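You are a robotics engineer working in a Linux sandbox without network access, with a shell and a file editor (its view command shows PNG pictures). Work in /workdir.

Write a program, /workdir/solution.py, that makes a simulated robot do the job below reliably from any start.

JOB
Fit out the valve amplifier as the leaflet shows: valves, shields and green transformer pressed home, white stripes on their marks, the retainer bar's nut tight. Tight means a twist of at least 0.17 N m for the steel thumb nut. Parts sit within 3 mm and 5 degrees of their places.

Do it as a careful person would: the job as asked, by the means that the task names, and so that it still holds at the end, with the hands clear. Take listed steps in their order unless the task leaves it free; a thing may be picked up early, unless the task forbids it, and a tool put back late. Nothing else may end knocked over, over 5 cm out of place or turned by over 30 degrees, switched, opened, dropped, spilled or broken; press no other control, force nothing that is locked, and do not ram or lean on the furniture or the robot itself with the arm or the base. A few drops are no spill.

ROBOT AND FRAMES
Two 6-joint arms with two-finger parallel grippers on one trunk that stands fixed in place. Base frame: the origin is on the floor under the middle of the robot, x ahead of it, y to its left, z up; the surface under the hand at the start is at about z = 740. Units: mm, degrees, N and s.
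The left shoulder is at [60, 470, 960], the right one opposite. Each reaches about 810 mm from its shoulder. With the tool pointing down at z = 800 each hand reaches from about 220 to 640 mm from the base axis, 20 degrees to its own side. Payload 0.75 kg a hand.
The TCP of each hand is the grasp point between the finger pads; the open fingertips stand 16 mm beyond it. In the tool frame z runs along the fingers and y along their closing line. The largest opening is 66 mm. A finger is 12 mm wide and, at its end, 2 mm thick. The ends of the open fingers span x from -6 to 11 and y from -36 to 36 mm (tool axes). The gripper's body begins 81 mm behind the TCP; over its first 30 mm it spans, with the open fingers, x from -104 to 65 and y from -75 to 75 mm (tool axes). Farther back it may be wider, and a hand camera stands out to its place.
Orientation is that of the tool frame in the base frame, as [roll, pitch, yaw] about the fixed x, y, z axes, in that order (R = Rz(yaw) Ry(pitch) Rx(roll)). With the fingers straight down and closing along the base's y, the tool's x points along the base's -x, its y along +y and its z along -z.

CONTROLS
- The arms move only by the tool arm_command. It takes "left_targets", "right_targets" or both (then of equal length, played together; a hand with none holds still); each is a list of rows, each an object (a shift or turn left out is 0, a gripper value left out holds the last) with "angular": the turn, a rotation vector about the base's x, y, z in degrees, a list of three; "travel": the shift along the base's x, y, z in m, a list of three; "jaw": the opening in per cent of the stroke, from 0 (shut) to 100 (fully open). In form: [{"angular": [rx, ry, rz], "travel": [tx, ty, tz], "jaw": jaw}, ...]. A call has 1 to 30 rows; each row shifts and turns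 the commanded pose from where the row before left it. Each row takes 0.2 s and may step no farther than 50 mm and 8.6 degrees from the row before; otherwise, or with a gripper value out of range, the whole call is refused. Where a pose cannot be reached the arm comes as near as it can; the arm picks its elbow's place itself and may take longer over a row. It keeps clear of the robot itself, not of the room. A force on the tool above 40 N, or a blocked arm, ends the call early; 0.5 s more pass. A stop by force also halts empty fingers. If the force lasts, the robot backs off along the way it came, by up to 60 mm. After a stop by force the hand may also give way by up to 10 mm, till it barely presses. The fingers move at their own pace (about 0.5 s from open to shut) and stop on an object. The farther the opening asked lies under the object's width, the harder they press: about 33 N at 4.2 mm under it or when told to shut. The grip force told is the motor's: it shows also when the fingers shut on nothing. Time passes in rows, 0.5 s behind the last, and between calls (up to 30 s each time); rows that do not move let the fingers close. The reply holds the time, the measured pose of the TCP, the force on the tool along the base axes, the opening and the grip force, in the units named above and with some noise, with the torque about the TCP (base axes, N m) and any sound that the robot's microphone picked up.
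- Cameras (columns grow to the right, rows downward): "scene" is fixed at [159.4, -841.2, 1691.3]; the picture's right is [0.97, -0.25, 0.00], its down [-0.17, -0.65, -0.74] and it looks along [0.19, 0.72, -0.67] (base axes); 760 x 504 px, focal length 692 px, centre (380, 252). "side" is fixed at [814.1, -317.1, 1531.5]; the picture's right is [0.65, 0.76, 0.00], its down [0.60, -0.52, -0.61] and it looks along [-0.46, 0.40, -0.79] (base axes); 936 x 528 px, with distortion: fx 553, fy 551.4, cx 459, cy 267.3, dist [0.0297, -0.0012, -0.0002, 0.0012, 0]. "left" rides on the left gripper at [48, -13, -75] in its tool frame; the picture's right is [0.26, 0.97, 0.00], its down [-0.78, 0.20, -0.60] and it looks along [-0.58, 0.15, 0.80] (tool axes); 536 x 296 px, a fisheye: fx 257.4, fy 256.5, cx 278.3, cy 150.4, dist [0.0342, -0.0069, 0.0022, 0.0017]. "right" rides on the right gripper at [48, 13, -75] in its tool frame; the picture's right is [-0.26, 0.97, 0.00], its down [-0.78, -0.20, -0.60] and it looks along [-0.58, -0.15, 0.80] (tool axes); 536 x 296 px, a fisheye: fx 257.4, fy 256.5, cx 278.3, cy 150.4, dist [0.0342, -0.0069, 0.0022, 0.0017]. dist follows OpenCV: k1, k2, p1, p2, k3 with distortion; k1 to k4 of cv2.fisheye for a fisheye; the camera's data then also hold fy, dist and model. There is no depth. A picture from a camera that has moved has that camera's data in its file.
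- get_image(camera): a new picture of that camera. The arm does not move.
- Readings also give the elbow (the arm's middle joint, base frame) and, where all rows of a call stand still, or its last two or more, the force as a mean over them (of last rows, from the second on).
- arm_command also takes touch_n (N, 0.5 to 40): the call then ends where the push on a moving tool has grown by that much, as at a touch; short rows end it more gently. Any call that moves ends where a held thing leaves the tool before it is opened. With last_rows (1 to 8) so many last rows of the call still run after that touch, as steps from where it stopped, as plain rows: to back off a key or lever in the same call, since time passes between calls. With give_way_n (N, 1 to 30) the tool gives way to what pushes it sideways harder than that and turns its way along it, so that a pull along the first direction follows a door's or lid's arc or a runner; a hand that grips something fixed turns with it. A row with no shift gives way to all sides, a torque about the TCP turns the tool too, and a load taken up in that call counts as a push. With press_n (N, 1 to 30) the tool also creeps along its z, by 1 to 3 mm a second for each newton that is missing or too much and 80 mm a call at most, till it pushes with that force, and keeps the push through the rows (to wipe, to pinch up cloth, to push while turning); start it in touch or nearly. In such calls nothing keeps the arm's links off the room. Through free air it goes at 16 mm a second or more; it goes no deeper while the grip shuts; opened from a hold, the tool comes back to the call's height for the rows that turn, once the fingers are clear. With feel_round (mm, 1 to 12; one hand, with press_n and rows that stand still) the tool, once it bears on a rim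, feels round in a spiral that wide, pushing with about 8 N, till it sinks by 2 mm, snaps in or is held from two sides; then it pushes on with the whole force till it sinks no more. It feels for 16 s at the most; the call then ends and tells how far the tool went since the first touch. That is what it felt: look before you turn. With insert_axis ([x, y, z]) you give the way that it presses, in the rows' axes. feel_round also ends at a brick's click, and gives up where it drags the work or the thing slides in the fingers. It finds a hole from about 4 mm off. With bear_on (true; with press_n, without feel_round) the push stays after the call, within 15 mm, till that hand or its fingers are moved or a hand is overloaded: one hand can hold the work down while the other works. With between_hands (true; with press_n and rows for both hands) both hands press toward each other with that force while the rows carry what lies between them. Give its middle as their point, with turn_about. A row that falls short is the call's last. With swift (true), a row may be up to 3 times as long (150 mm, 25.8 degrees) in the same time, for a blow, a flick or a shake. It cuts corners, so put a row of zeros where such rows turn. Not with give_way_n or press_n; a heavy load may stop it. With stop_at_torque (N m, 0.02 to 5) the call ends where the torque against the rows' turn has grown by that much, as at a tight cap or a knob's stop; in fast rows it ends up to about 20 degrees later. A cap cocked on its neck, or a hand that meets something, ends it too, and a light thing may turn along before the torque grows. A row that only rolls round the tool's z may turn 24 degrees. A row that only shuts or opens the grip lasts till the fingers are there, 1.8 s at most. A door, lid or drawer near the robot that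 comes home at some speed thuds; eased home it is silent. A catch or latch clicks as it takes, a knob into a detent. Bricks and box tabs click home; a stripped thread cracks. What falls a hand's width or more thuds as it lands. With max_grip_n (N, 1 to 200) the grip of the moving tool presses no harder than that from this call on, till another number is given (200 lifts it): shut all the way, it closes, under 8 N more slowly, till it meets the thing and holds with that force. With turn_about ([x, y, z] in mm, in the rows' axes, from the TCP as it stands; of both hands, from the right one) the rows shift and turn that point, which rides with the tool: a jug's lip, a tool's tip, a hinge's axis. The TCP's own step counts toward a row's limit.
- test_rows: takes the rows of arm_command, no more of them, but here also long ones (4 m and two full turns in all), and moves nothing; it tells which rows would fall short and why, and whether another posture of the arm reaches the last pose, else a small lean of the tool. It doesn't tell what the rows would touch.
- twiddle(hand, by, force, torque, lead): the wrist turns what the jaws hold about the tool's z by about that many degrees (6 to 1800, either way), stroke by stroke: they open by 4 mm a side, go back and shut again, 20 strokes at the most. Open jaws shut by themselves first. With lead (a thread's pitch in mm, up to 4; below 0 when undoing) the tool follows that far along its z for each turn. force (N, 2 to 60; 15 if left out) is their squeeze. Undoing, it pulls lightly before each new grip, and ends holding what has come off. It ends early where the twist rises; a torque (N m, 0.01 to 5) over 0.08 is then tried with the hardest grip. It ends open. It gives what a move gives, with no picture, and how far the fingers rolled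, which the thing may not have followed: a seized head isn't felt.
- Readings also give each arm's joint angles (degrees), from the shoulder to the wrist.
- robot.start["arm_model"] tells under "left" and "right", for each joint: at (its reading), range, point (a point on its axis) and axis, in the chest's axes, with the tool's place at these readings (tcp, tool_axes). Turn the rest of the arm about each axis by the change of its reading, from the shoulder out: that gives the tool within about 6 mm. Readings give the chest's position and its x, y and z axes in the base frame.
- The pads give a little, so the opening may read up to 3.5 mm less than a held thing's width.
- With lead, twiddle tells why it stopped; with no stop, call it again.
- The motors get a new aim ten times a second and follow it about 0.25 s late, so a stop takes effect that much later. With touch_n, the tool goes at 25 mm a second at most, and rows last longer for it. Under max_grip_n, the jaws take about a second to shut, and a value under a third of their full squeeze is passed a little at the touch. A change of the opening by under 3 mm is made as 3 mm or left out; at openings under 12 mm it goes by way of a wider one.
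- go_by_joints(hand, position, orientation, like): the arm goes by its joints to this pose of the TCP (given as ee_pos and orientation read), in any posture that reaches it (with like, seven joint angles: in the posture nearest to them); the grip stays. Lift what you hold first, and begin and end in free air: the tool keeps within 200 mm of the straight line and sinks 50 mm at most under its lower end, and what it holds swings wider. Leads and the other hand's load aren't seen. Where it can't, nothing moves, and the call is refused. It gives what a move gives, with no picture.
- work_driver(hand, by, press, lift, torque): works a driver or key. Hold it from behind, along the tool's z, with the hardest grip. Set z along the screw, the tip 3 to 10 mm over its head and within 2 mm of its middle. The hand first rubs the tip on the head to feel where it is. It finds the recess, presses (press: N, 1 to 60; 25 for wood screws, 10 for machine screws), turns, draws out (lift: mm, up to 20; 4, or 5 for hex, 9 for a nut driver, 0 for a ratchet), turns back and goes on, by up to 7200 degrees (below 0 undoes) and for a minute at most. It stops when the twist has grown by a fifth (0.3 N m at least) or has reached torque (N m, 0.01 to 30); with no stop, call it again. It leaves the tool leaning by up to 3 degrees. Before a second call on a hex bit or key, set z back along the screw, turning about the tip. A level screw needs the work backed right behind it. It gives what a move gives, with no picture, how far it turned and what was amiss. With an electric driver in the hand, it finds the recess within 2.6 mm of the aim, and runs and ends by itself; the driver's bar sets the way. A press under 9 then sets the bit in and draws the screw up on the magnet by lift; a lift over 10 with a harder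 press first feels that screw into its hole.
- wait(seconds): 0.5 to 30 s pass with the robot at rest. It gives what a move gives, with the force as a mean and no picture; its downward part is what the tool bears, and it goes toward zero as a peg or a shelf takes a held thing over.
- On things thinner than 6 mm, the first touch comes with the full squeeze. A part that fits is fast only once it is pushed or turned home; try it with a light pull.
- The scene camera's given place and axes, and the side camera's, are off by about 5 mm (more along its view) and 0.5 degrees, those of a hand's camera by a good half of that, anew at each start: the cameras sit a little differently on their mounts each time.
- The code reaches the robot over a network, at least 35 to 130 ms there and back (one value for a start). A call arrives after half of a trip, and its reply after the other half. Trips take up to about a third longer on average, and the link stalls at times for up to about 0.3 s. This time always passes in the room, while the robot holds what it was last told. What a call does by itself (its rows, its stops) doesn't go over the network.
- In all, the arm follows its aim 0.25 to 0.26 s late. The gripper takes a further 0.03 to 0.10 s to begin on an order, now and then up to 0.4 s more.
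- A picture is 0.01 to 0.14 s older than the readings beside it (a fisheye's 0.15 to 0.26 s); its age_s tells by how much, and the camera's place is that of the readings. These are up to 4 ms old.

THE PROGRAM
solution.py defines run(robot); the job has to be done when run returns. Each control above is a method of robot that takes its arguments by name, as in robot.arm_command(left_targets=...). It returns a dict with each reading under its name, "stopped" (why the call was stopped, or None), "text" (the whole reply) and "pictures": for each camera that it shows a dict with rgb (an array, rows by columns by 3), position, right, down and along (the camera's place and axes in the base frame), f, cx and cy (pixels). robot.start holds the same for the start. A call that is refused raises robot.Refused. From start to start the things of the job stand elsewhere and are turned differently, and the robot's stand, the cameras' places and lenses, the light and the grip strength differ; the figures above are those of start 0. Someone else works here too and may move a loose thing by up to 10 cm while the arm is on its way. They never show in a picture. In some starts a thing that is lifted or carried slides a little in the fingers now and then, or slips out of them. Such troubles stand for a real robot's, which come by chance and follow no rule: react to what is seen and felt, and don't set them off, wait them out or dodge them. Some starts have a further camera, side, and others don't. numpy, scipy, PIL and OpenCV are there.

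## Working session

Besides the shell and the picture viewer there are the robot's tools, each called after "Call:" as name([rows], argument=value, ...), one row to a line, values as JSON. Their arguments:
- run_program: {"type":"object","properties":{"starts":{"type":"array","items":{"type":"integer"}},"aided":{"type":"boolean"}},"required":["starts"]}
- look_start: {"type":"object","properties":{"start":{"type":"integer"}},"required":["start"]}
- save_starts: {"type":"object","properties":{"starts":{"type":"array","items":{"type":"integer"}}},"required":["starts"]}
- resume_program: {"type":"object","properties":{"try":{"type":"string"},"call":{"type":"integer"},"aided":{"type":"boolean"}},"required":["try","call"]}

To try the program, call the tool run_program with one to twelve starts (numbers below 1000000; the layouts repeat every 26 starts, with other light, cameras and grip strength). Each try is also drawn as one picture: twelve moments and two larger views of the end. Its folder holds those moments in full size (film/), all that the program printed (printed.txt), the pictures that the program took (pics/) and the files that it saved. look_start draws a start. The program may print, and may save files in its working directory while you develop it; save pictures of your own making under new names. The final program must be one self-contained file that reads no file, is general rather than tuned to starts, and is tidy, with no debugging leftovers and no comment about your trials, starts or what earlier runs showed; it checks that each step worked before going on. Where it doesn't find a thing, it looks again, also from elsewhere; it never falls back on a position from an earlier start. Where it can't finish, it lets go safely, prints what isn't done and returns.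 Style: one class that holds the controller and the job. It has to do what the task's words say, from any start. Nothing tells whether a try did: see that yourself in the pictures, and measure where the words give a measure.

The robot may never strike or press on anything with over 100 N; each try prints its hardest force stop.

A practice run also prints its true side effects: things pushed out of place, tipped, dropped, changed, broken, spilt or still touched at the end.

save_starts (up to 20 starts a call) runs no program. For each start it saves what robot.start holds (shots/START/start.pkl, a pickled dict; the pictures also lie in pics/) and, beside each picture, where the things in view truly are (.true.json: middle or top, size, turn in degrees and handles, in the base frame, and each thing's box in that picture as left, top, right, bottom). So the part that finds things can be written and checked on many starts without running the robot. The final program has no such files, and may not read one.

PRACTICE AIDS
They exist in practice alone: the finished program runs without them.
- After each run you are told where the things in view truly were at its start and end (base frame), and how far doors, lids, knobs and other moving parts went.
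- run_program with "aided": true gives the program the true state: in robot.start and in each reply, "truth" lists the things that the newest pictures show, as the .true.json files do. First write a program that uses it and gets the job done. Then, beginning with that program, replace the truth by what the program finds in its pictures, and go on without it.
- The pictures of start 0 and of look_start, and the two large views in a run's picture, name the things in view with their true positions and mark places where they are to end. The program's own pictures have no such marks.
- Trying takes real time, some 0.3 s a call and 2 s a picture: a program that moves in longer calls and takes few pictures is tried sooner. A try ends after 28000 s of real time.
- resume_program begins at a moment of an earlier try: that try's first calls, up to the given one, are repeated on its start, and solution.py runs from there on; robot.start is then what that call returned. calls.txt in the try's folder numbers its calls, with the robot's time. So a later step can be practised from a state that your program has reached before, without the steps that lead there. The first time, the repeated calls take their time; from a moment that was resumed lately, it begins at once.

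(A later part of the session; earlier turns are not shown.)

```bash
cd /workdir; cat src/35_parts.py src/40_survey.py
```

```text
    # ---------------------------------------------------------------- finding the parts

    @staticmethod
    def outline(kind, eye):
        """For each piece of a thing seen from `eye`: outline points, the ways along and out, and which are exposed."""
        ahead = unit(LOOKS[kind][0][0].mean(0) - eye)
        aside = unit(np.cross(ahead, (0.01, 0.02, 1.0)))
        basis = np.column_stack([aside, np.cross(ahead, aside)])

        def flat(points):
            return (100.0 * (points - eye) @ basis / ((points - eye) @ ahead)[:, None]).astype(np.float32)

        hulls = [points[cv2.convexHull(flat(points), returnPoints=False)[:, 0]] for points, *_ in LOOKS[kind]]
        edges = []
        for hull, (_, name, count, _) in zip(hulls, LOOKS[kind]):
            loop = np.vstack([hull, hull[:1]])
            run = np.append(0.0, np.cumsum(np.linalg.norm(np.diff(flat(loop), axis=0), axis=1)))
            stops = (np.arange(count) + 0.5) * run[-1] / count
            points = np.column_stack([np.interp(stops, run, column) for column in loop.T])
            along = unit(np.diff(loop, axis=0))[np.searchsorted(run, stops) - 1]
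            across = unit(np.cross(along, points - eye))
            across *= np.sign(np.sum(across * (points - hull.mean(0)), axis=1))[:, None]
            exposed = np.full(count, np.ptp(hull[:, 2]) > 0.1 or unit(eye - hull.mean(0))[2] > 0.25)
            for other, look in zip(hulls, LOOKS[kind]):
                if other is not hull and (look[1] == name == "-light" or look is LOOKS[kind][0] and look[1] == "edge" and name != "-edge"):
                    exposed &= [cv2.pointPolygonTest(flat(other), spot, True) < 0.0 for spot in flat(points + 1.5 * across).tolist()]
            edges.append((points, along, across, exposed))
        return edges

    def showing(self, views, point):
        """The views that have a point near enough and within their open area."""
        return [view for view in views if np.linalg.norm(view.place - point) < 480.0 and self.sample(self.layer(view, "open"), self.project(view, point[None]))[0] > 0.99]

    def consensus(self, views, name, points, share=0.5):
        """A quantile of what the views show of a layer at each point; infinite where none sees it."""
        values = np.full((len(views),) + points.shape[:-1], np.inf, np.float32)
        for row, view in zip(values, views):
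            pixels = self.project(view, points)
            seen = (self.sample(self.layer(view, "open"), pixels) > 0.99) & (np.linalg.norm(points - view.place, axis=-1) < 480.0)
            row[seen] = self.sample(self.layer(view, name), pixels[seen])
        values.sort(0)
        ranks = np.rint(share * np.maximum(np.isfinite(values).sum(0) - 1, 0)).astype(int)
        return np.take_along_axis(values, ranks[None], 0)[0]

    def match(self, views, kind, feet, frames, grain, solids):
        """How clearly the outline of a thing shows in the views at each of these poses."""
        middle = UP * np.vstack([look[0] for look in LOOKS[kind]])[:, 2].max() / 2
        slopes = np.arange(-85.0, 90.0, 10.0) if kind not in ("bar", "rack") else np.full(18, 89.0)
        if kind not in self.outlines:
            self.outlines[kind] = [self.outline(kind, middle + 300.0 * spin(1, -slope)[:, 0]) for slope in slopes]
        middles = feet + frames @ middle
        total, weight = np.zeros(len(feet)), np.full(len(feet), 0.5)
        for view in views:
            far = np.linalg.norm(middles - view.place, axis=1)
            seen = np.flatnonzero((self.sample(self.layer(view, "open"), self.project(view, middles)) > 0.99) & (far < 480.0))
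            seen = seen[self.in_sight(view.place, middles[seen], solids)]
            eyes = unit(np.einsum("ni,nij->nj", view.place - middles[seen], frames[seen]))
            bins = np.minimum(np.degrees(np.arcsin(eyes[:, 2])) // 10 + 9, 17).astype(int)
            facing = frames[seen] @ spin(2, bearing(eyes) * (slopes[0] < 0))
            score, count = np.zeros(len(seen)), np.zeros(len(seen))
            for index, (_, name, _, _) in enumerate(LOOKS[kind]):
                points, _, across, exposed = (np.array(column)[:, ::2] for column in zip(*(edges[index] for edges in self.outlines[kind])))
                pairs = np.concatenate([points - grain * across, points + grain * across], 1)[bins]
                pixels = self.project(view, feet[seen, None] + pairs @ np.swapaxes(facing, 1, 2))
                step = self.step(view, name, *np.split(pixels, 2, 1)) - 0.05 * (name == "any")
                usable = exposed[bins] & np.logical_and(*np.split(self.sample(self.layer(view, "open"), pixels) > 0.99, 2, 1))
                score += np.sum(np.clip(step / 0.3, -1.0, 1.0) * usable, axis=1)
                count += usable.sum(1)
            trust = (300.0 / far[seen]) ** 2 / 25.0
            total[seen] += trust * score
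            weight[seen] += trust * count
        return total / weight

    def fit(self, views, kind, foot, frame, spread, reaches=(5, 3, 2), pivot=0.0, solids=None, basis=np.eye(3)):
        """Fits a thing's pose to its edges, from a guess that may be off by `spread` (shifts along a basis, turns about a pivot)."""
        centre, pieces = foot + frame @ (pivot * UP if np.ndim(pivot) == 0 else pivot), np.eye(len(LOOKS[kind]))

        def posed(values):
            turn = twist(basis @ values[3:6])
            return centre + basis @ values[:3] + turn @ (foot - centre), turn @ frame

        values, spread = np.zeros(6 + len(pieces)), np.append(spread, np.full(len(pieces), 0.5))
        for reach in reaches:
            place, axes = posed(values)
            tracks, swells, expected = [], [], 0
            for view in views:
                scale = view.focal[0] / np.linalg.norm(place + axes @ LOOKS[kind][0][0].mean(0) - view.place)
                for (points, along, across, exposed), (_, name, _, slack), piece in zip(self.outline(kind, (view.place - place) @ axes), LOOKS[kind], pieces):
                    spots, weight = place + points @ axes.T, 1.0 / np.hypot(1.0, 2.0 * slack * scale)
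                    found, normals, clear, shown = self.trace(view, spots, (along @ axes.T, across @ axes.T), name, 0.035, reach + round(slack * scale))
                    if solids is not None:
                        exposed = exposed & self.in_sight(view.place, spots, solids)
                    if kind in STRIPES:
                        exposed = exposed & ((np.abs(bearing(points)) > 40.0) | (np.abs(along[:, 2]) < 0.7))
                    use = clear & exposed
                    expected += np.sum(shown & exposed)
                    tracks.append((view, points[use], found[use], weight * normals[use]))
                    swells.append(np.tile(weight * scale * piece, (use.sum(), 1)))
            swells = np.vstack(swells)
            values, _, misses = self.adjust(lambda values: self.edge_misses(tracks, *posed(values)) + swells @ values[6:],
                                            values, 0.0 * values, spread / 2.0, 0.25 * reach, 2)
        foot, frame = posed(values)
        share = np.sum(np.abs(misses) < 1.0) / max(expected, 20)
        score = self.match(views, kind, foot[None], frame[None], 2.0 if len(views) > 2 else 1.5, () if solids is None else solids)[0] + share / 2
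        return Record(foot=foot, frame=frame, share=share, score=score, change=values)

    @staticmethod
    def grid(xs, ys, height):
        return np.stack([*np.meshgrid(xs, ys, indexing="ij"), np.full((len(xs), len(ys)), height)], -1)

    def find_bench(self, views):
        """Finds the bay between the two tapes, the bench's front edge and the foot of the leaflet."""
        xs, ys = np.arange(200.0, 800.0, 3.0), self.amp[0][1] + np.arange(-480.0, 400.0, 2.0)
        light = np.minimum(self.consensus(views, "light", self.grid(xs, ys, TABLE)), 2.0)
        ridge = np.clip(light - np.maximum(np.roll(light, 6, 1), np.roll(light, -6, 1)), 0.0, 0.2)[(xs > 290) & (xs < 650)].mean(0)
        pairs = np.interp(ys - BAY_HALF, ys, ridge) + np.interp(ys + BAY_HALF, ys, ridge)
        self.middle = ys[np.argmax(pairs * (np.abs(ys - self.amp[0][1]) < 170.0))]
        bay = light[:, np.abs(ys - self.middle) < 170.0]
        self.front = xs[np.argmax(np.mean(np.abs(bay - 1.0) < 0.22, axis=1) > 0.5)]
        paper = (np.mean(bay > 1.15, axis=1) > 0.3) & (xs > 600.0)
        self.back = xs[paper.argmax()] - 4.0 if paper.any() else 740.0

    def home_in(self, views, kind, foot, frame, step, count, solids):
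        """The best match among the poses a few steps aside of this one; the nearer ones are preferred a little."""
        tell, steps = TELLTALES[kind][0], step * np.arange(-count, count + 1.0)
        turns = np.arange(-15.0, 16.0, 5.0) if frame[2, 2] < 0.7 else np.arange(-4.0, 5.0, 2.0) if kind == "bar" else np.zeros(1)
        frames = np.tile(spin(2, turns) @ frame, (len(steps) ** 2, 1, 1))
        shifts = np.repeat(self.grid(steps, steps, 0.0).reshape(-1, 3), len(turns), axis=0)
        feet = foot + shifts + tell * (frame[:, 2] - frames[:, :, 2])
        best = np.argmax(self.match(views, kind, feet, frames, max(step, 2.0), solids) - 0.006 * np.linalg.norm(shifts, axis=1))
        return feet[best], frames[best]

    def cap_signs(self, views, foot, frame, solids):
        """Evidence that a lying small valve has its cap where this pose has it: that end is the darker one."""
        patch = self.grid(np.linspace(17.5, 22.0, 4), np.linspace(-5.0, 5.0, 5), 0.0).reshape(-1, 3) @ spin(2, bearing(frame[:, 2])).T
        middle, total = foot + SMALL_MIDDLE * frame[:, 2], 0.0
        for view in views:
            shades = []
            for points in (middle + patch, middle - patch):
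                pixels = self.project(view, points)
                seen = (self.sample(self.layer(view, "open"), pixels) > 0.99) & self.in_sight(view.place, points, solids)
                shades += [np.log(np.median(self.sample(self.layer(view, "light"), pixels[seen])) + 0.1)] if seen.mean() > 0.6 else []
            trust = (1.0 - (unit(middle - view.place) @ frame[:, 2]) ** 2) ** 3 * min(200.0 / np.linalg.norm(middle - view.place), 1.5)
            total += trust * np.clip(shades[1] - shades[0], -0.4, 0.4) if len(shades) == 2 else 0.0
        return total

    def refine(self, views, kind, foot, frame, step, count, spread, solids, sense=0.0):
        """A thing's pose and score from a guess that may be some steps off.

        One that lies is also tried end for end; `sense` is the evidence so far that it lies the guessed way round."""
        guesses, fits, lying = [(foot, frame, sense)], [], frame[2, 2] < 0.7
        if lying:
            guesses.append((foot + (2.0 * SMALL_MIDDLE if kind == "small" else SHAPES[kind].height + 5.0) * frame[:, 2], spin(2, 180.0) @ frame, -sense))
        for *guess, sense in guesses:
            fit = self.fit(views, kind, *self.home_in(views, kind, *guess, step, count, solids), spread, (3, 2), TELLTALES[kind][0], solids)
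            fit.sense = sense + (self.cap_signs(views, fit.foot, fit.frame, solids) if lying and kind == "small" else 0.0)
            fits.append(fit)
        best = max(fits, key=lambda fit: fit.score + fit.sense)
        best.sense = best.sense + best.score - np.mean([fit.score + fit.sense for fit in fits])
        return best

    def new_part(self, kind, foot, frame, score, sense=0.0):
        part = Record(kind=kind, score=score, sense=sense, seat=None, home=None, others=None, doubt=np.inf, looked=np.zeros(360), moves=0, misses=0, tried=[], turned=0.0)
        part.foot, part.frame, part.inside, part.gripped = foot, frame, (foot, frame), (foot, frame)
        part.solid = self.solid_of(kind, foot, frame) if kind in SHAPES else None
        return part

    def candidates(self, views, kind, xs, ys, lying, solids):
        """The best few poses of a kind of thing over a patch of the bench, standing or lying."""
        tell, name, least, grain = TELLTALES[kind]
        if lying:
            levels, frames = [TABLE + SHAPES[kind].radius], spin(2, np.arange(0.0, 360.0, 20.0)) @ spin(1, 90.0)
        else:
            levels = [TABLE + tell + lift for lift in {"bar": [12.0], "shield": [0.0], "nut": [0.0], "rack": [0.0]}.get(kind, [0.0, 12.5])]
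            frames = spin(2, np.arange(0.0, 180.0, 6.0) if kind in ("bar", "rack") else np.zeros(1))
        step = grain * (1.5 if lying else 1.0)
        cells = np.array([self.grid(np.arange(*xs, step), np.arange(*ys, step), level) for level in levels])
        values = np.nan_to_num(self.consensus(views, name.lstrip("-"), cells), posinf=float(name[0] == "-"))
        if name[0] == "-":
            values = np.minimum(ndimage.grey_closing(values, (1, 13, 13)), 1.0 if kind in ("small", "large") else 1.3) - values
        elif kind in ("bar", "rack"):
            values = ndimage.uniform_filter(values, (1, 7, 7))
        cells = cells[(values > least) & (np.minimum(self.distance(cells, solids), self.beside(cells)) > (6.0 if lying else 0.0))]
        frames = np.tile(frames, (len(cells), 1, 1))
        cells = np.repeat(cells, len(frames) // max(len(cells), 1), axis=0)
        feet = cells - tell * frames[:, :, 2]
        scores, found = self.match(views, kind, feet, frames, grain, solids), []
        while len(found) < 3 + 2 * COUNTS.get(kind, 0) and scores.max(initial=0.0) > 0.12:
            best = scores.argmax()
            scores[np.hypot(*(cells - cells[best]).T[:2]) < 6.0 * grain] = 0.0
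            how = (4, (3, 3, 2, 2, 2, 5)) if lying else (2, (8, 8, 8, 0.2, 0.2, 8))
            fit = self.refine(self.showing(views, cells[best]), kind, feet[best], frames[best], step / 2.5, *how, solids)
            found.append(self.new_part(kind, fit.foot, fit.frame, fit.score, fit.sense))
        return found

    def find_parts(self, views, xs, ys):
        """Adds the parts that are still unaccounted for, as far as they show on this patch of the bench."""
        for kind in ("bar", "green", "large", "shield", "small", "nut"):
            missing = COUNTS[kind] - sum(part.kind == kind for part in self.parts)
            if not missing:
                continue
            solids = self.solids()
            found = self.candidates(views, kind, xs, ys, False, solids)
            if kind == "small" or kind in ("green", "large") and sum(part.score > 0.9 for part in found) < missing:
                found += self.candidates(views, kind, xs, ys, True, solids)
            for part in sorted(found, key=lambda part: -part.score):
                axis = part.foot + np.linspace(0.45, 0.9, 5)[:, None] * SHAPES[kind].height * part.frame[:, 2]
                apart = self.distance(axis, self.solids()).min() > min(SHAPES[kind].radius, 12.0) - (8.0 if self.lies(part) else 4.0)
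                if missing and apart and part.score > (0.7 if kind == "nut" else 0.55):
                    self.parts.append(part)
                    missing -= 1
            for view in views:
                view.layers = {name: view.layers[name] for name in ("open", "grey") if name in view.layers}

    def find_fixtures(self, views):
        """Finds the rack, and how high the things of the neighbouring bays stand."""
        racks = self.candidates(views, "rack", (self.front + 50.0, self.back - 50.0), (self.middle - 220.0, self.middle + 220.0), False, self.amp_solids())
        for rack in sorted((rack for rack in racks if rack.score > 0.55), key=lambda rack: -rack.score)[:1]:
            self.fixtures.append(np.array([*rack.foot[:2], bearing(rack.frame[:, 0]), 105.0, 55.0, 0.0, TABLE + 22.0]))
        xs, ys, zs = (FIELD_LOW[axis] + FIELD_STEP * np.arange(FIELD_SIZE[axis]) for axis in range(3))
        beside = np.abs(np.abs(ys - self.middle) - BAY_HALF - 110.0) < 90.0
        taken = np.zeros(FIELD_SIZE, bool)
        taken[:, beside, 0] = ((xs > self.front + 10.0) & (xs < self.back))[:, None]
        for level in np.flatnonzero(zs < TABLE + 110.0)[1:]:
            cells = self.grid(xs, ys[beside], zs[level])[taken[:, beside, level - 1]]
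            stays = np.zeros(taken[:, beside, level].shape, bool)
            stays[taken[:, beside, level - 1]] = self.consensus(views, "vivid", cells, 0.2) > 0.3
            taken[:, beside, level] = ndimage.binary_opening(stays, np.ones((3, 3)))
        taken[..., 0] = False
        self.field = (ndimage.distance_transform_edt(~taken) * FIELD_STEP - FIELD_STEP / 2).astype(np.float32)

    def beside(self, points):
        """From each point to the things of the neighbouring bays."""
        cells = np.clip(np.rint((points - FIELD_LOW) / FIELD_STEP), 0, np.array(FIELD_SIZE) - 1).astype(np.int16)
        return self.field[cells[..., 0], cells[..., 1], cells[..., 2]]

    def stripe_signs(self, views, kind, foot, frame, solids=()):
        """For each degree round a keyed part's own axes: how much it looks like the stripe, and how well it is seen."""
        angles = np.arange(360.0)
        total, weight = np.zeros(360), np.zeros(360)
        for view in views:
            for radii, heights, flank, square in STRIPES[kind]:
                points = foot + (np.array(radii)[..., None] * compass(angles)[:, None] + np.array(heights)[..., None] * UP) @ frame.T
                normals = (compass(angles) if np.ndim(heights) else np.tile(UP, (360, 1))) @ frame.T
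                pixels, middles = self.project(view, points), points.mean(1)
                facing = np.sum(normals * unit((view.place - middles) @ (np.eye(3) - np.ndim(heights) * np.outer(frame[:, 2], frame[:, 2]))), axis=1)
                shade = self.sample(self.layer(view, "white" if kind == "large" else "green"), pixels) * (1.0 if kind == "large" else -1.0)
                inside = ndimage.uniform_filter1d(shade, 7, axis=0, mode="wrap")
                ridge = np.quantile(inside - np.maximum(np.roll(shade, flank, 0), np.roll(shade, -flank, 0)), 0.35, axis=1)
                width = np.linalg.norm(np.roll(pixels, 6, 0) - np.roll(pixels, -6, 0), axis=2).mean(1)
                seen = (self.sample(self.layer(view, "open"), pixels).min(1) > 0.99) & (facing > square) & self.in_sight(view.place, middles, solids)
                trust = seen * np.clip(width / 6.0 - 0.25, 0.0, 1.0) * np.clip(np.linalg.norm(pixels[:, 0] - pixels[:, -1], axis=1) / 12.0, 0.0, 1.0)
                total += trust * np.clip(ridge, -0.05, 0.3)
                weight += trust
        return total, weight

    # ---------------------------------------------------------------- the survey

    def park(self, arm):
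        self.follow(arm, self.swing(arm, self.joints_for(arm, np.array([370.0, -430.0 * arm.sign, 1080.0]), attitude(0.0, 10.0))))

    def viewpoint(self, arm, target, heading, lean, distance, off=20.0):
        """Joint angles from which the camera has the target above the fingers, leaning no more than needed."""
        outward = bearing(target - arm.shoulder)
        for share in np.linspace(0.0, 1.0, 21):
            axes = attitude(heading + share * wrap(outward - heading), lean + share * (45.0 - lean))
            place = target - axes @ (distance * spin(1, -off)[:, 2] + (48.0, 0.0, -75.0))
            place[2] = max(place[2], 950.0)
            if self.inverse(arm, place, axes)[1] < 565.0:
                return self.joints_for(arm, place, axes)
        return None

    def visit(self, arm, target, *how):
        joints = self.viewpoint(arm, np.array(target, float), *how)
        if joints is None:
            return []
        self.follow(arm, self.swing(arm, joints), rest=2)
        return [self.look(arm)]

    def sweep(self, arm, turn=0.0):
        """Views of this arm's half of the bench."""
        views = []
        for row, (y, heading) in enumerate(((215.0, 15.0), (90.0, 40.0), (-35.0, 20.0))):
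            for x in (290.0, 400.0, 510.0, 630.0)[::-1 if row % 2 else 1]:
                views += self.visit(arm, (x, -y * arm.sign, TABLE), (heading + turn) * arm.sign, -12.0, 310.0)
        return views

    def circle_round(self, arm, target, aside=0.0):
        """Views of one place from four sides."""
        outward, views = bearing(target - arm.shoulder), []
        for turn, lean, distance in ((55, -10, 270), (15, 35, 240), (-35, 25, 250), (-60, -10, 270)):
            views += self.visit(arm, target, outward - (turn + aside) * arm.sign, lean, distance, 24.0)
        return views

    def sure_sightings(self, views):
        """The sightings of the amplifier, one for each view, that leave no doubt."""
        sightings = []
        for view in views:
            self.place_view(view)
            guess = self.search_amp([view], bearing(self.amp[1][:, 0]) + np.arange(-8.0, 9.0, 4.0))
            sightings.append(self.sight_amp([view], guess, (10, 3), (6, 3, 2, 1.5)))
            view.layers.clear()
        return [sighting for sighting in sightings if sighting.share > 0.75 and sighting.count > 100]

    def look_over(self, arm):
        """Views of the bench and round the amplifier, till this arm has sighted it often enough."""
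        views = self.sweep(arm)
        for view in views[::4]:
            self.sight_fingers(view)
        self.amp = self.amp if self.sightings else self.search_amp(views)
        sure = self.sure_sightings(views)
        for aside in (0.0, 18.0, -18.0):
            self.amp = min((one.amp for one in sure), key=lambda amp: sum(np.linalg.norm(other.amp[0] - amp[0]) for other in sure), default=self.amp)
            more = self.circle_round(arm, np.append(self.amp[0][:2], DECK), aside)
            views, sure = views + more, sure + self.sure_sightings(more)
            if len(sure) >= 6:
                break
            self.amp = self.search_amp(more or views)
        for sighting in sure:
            if np.linalg.norm(sighting.amp[0] - np.median([other.amp[0] for other in sure], axis=0)) < 45.0:
                self.add_sighting(sighting)
        self.park(arm)
        return views

    def survey(self):
        """Looks the bench over with both hands, finds the amplifier and calibrates the arms on it."""
        self.park(self.arms["right"])
        views = [view for arm in self.arms.values() for view in self.look_over(arm)]
        if not self.sightings:
            raise Trouble("the amplifier was not found")
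        self.calibrate()
        self.calibrate()
        for view in views:
            self.place_view(view)
        return views

    def follow_amp(self, views):
        """Finds the amplifier again, in case it has been moved, and with it the parts that sit in it."""
        views = sorted(views, key=lambda view: np.linalg.norm(self.project(view, self.amp[0]) - (view.centre[0], 90.0)))[:10]
        best = max((self.sight_amp(views, guess, (10, 3), (7, 4, 2, 1.5)) for guess in (self.amp, self.search_amp(views))), key=lambda found: found.share)
        if best.share > 0.45 and np.linalg.norm(best.amp[0] - self.amp[0]) + np.linalg.norm(untwist(best.amp[1] @ self.amp[1].T)) > 4.0:
            old, self.amp = self.amp, (np.append(best.amp[0][:2], DECK), spin(2, bearing(best.amp[1][:, 0])))
            turn = self.amp[1] @ old[1].T
            for part in self.parts:
                if part.seat:
                    self.put_at(part, self.amp[0] + turn @ (part.foot - old[0]), turn @ part.frame)

    def find_loose(self, views):
        """Adds the missing parts that these views show, and reads their stripes; a part that stands high may hide the nut."""
        known = len(self.parts)
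        self.find_parts(views, (self.front + 5.0, self.back - 10.0), (self.middle - 290.0, self.middle + 290.0))
        for part in self.parts[known:]:
            self.read_stripe(part, self.showing(views, part.foot + TELLTALES[part.kind][0] * part.frame[:, 2]), self.solids(part))
        for part in sorted(self.loose(), key=lambda part: -part.foot[2]):
            perched = part.kind != "bar" and not self.lies(part) and part.foot[2] > TABLE + 9.0 and self.distance(part.foot[None], self.fixtures)[0] > 0.0
            if perched and not any(other.kind == "nut" for other in self.parts):
                self.parts.append(self.new_part("nut", np.append(part.foot[:2], TABLE), np.eye(3), 0.0))

    def look_again(self):
        """Looks the bench over anew, each time from other sides, for what has moved or is missing."""
        views, self.rounds = [], self.rounds + 1
        for arm in self.arms.values():
            self.retire(arm)
        for arm in (arm for arm in self.arms.values() if not arm.holds):
            self.set_jaw(arm, STROKE)
            views += self.sweep(arm, (0.0, -25.0, 25.0)[self.rounds % 3])
            for place in self.lost:
                views += self.circle_round(arm, np.append(place[:2], TABLE + 20.0))
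            self.park(arm)
        self.lost = []
        self.follow_amp(views)
        for part in self.loose():
            near = self.showing(views, part.foot + TELLTALES[part.kind][0] * part.frame[:, 2])
            if all(part is not arm.holds for arm in self.arms.values()) and len(near) > 2 and not self.confirm(part, near, 3):
                self.parts = [other for other in self.parts if other is not part]
        self.find_loose(views)
```

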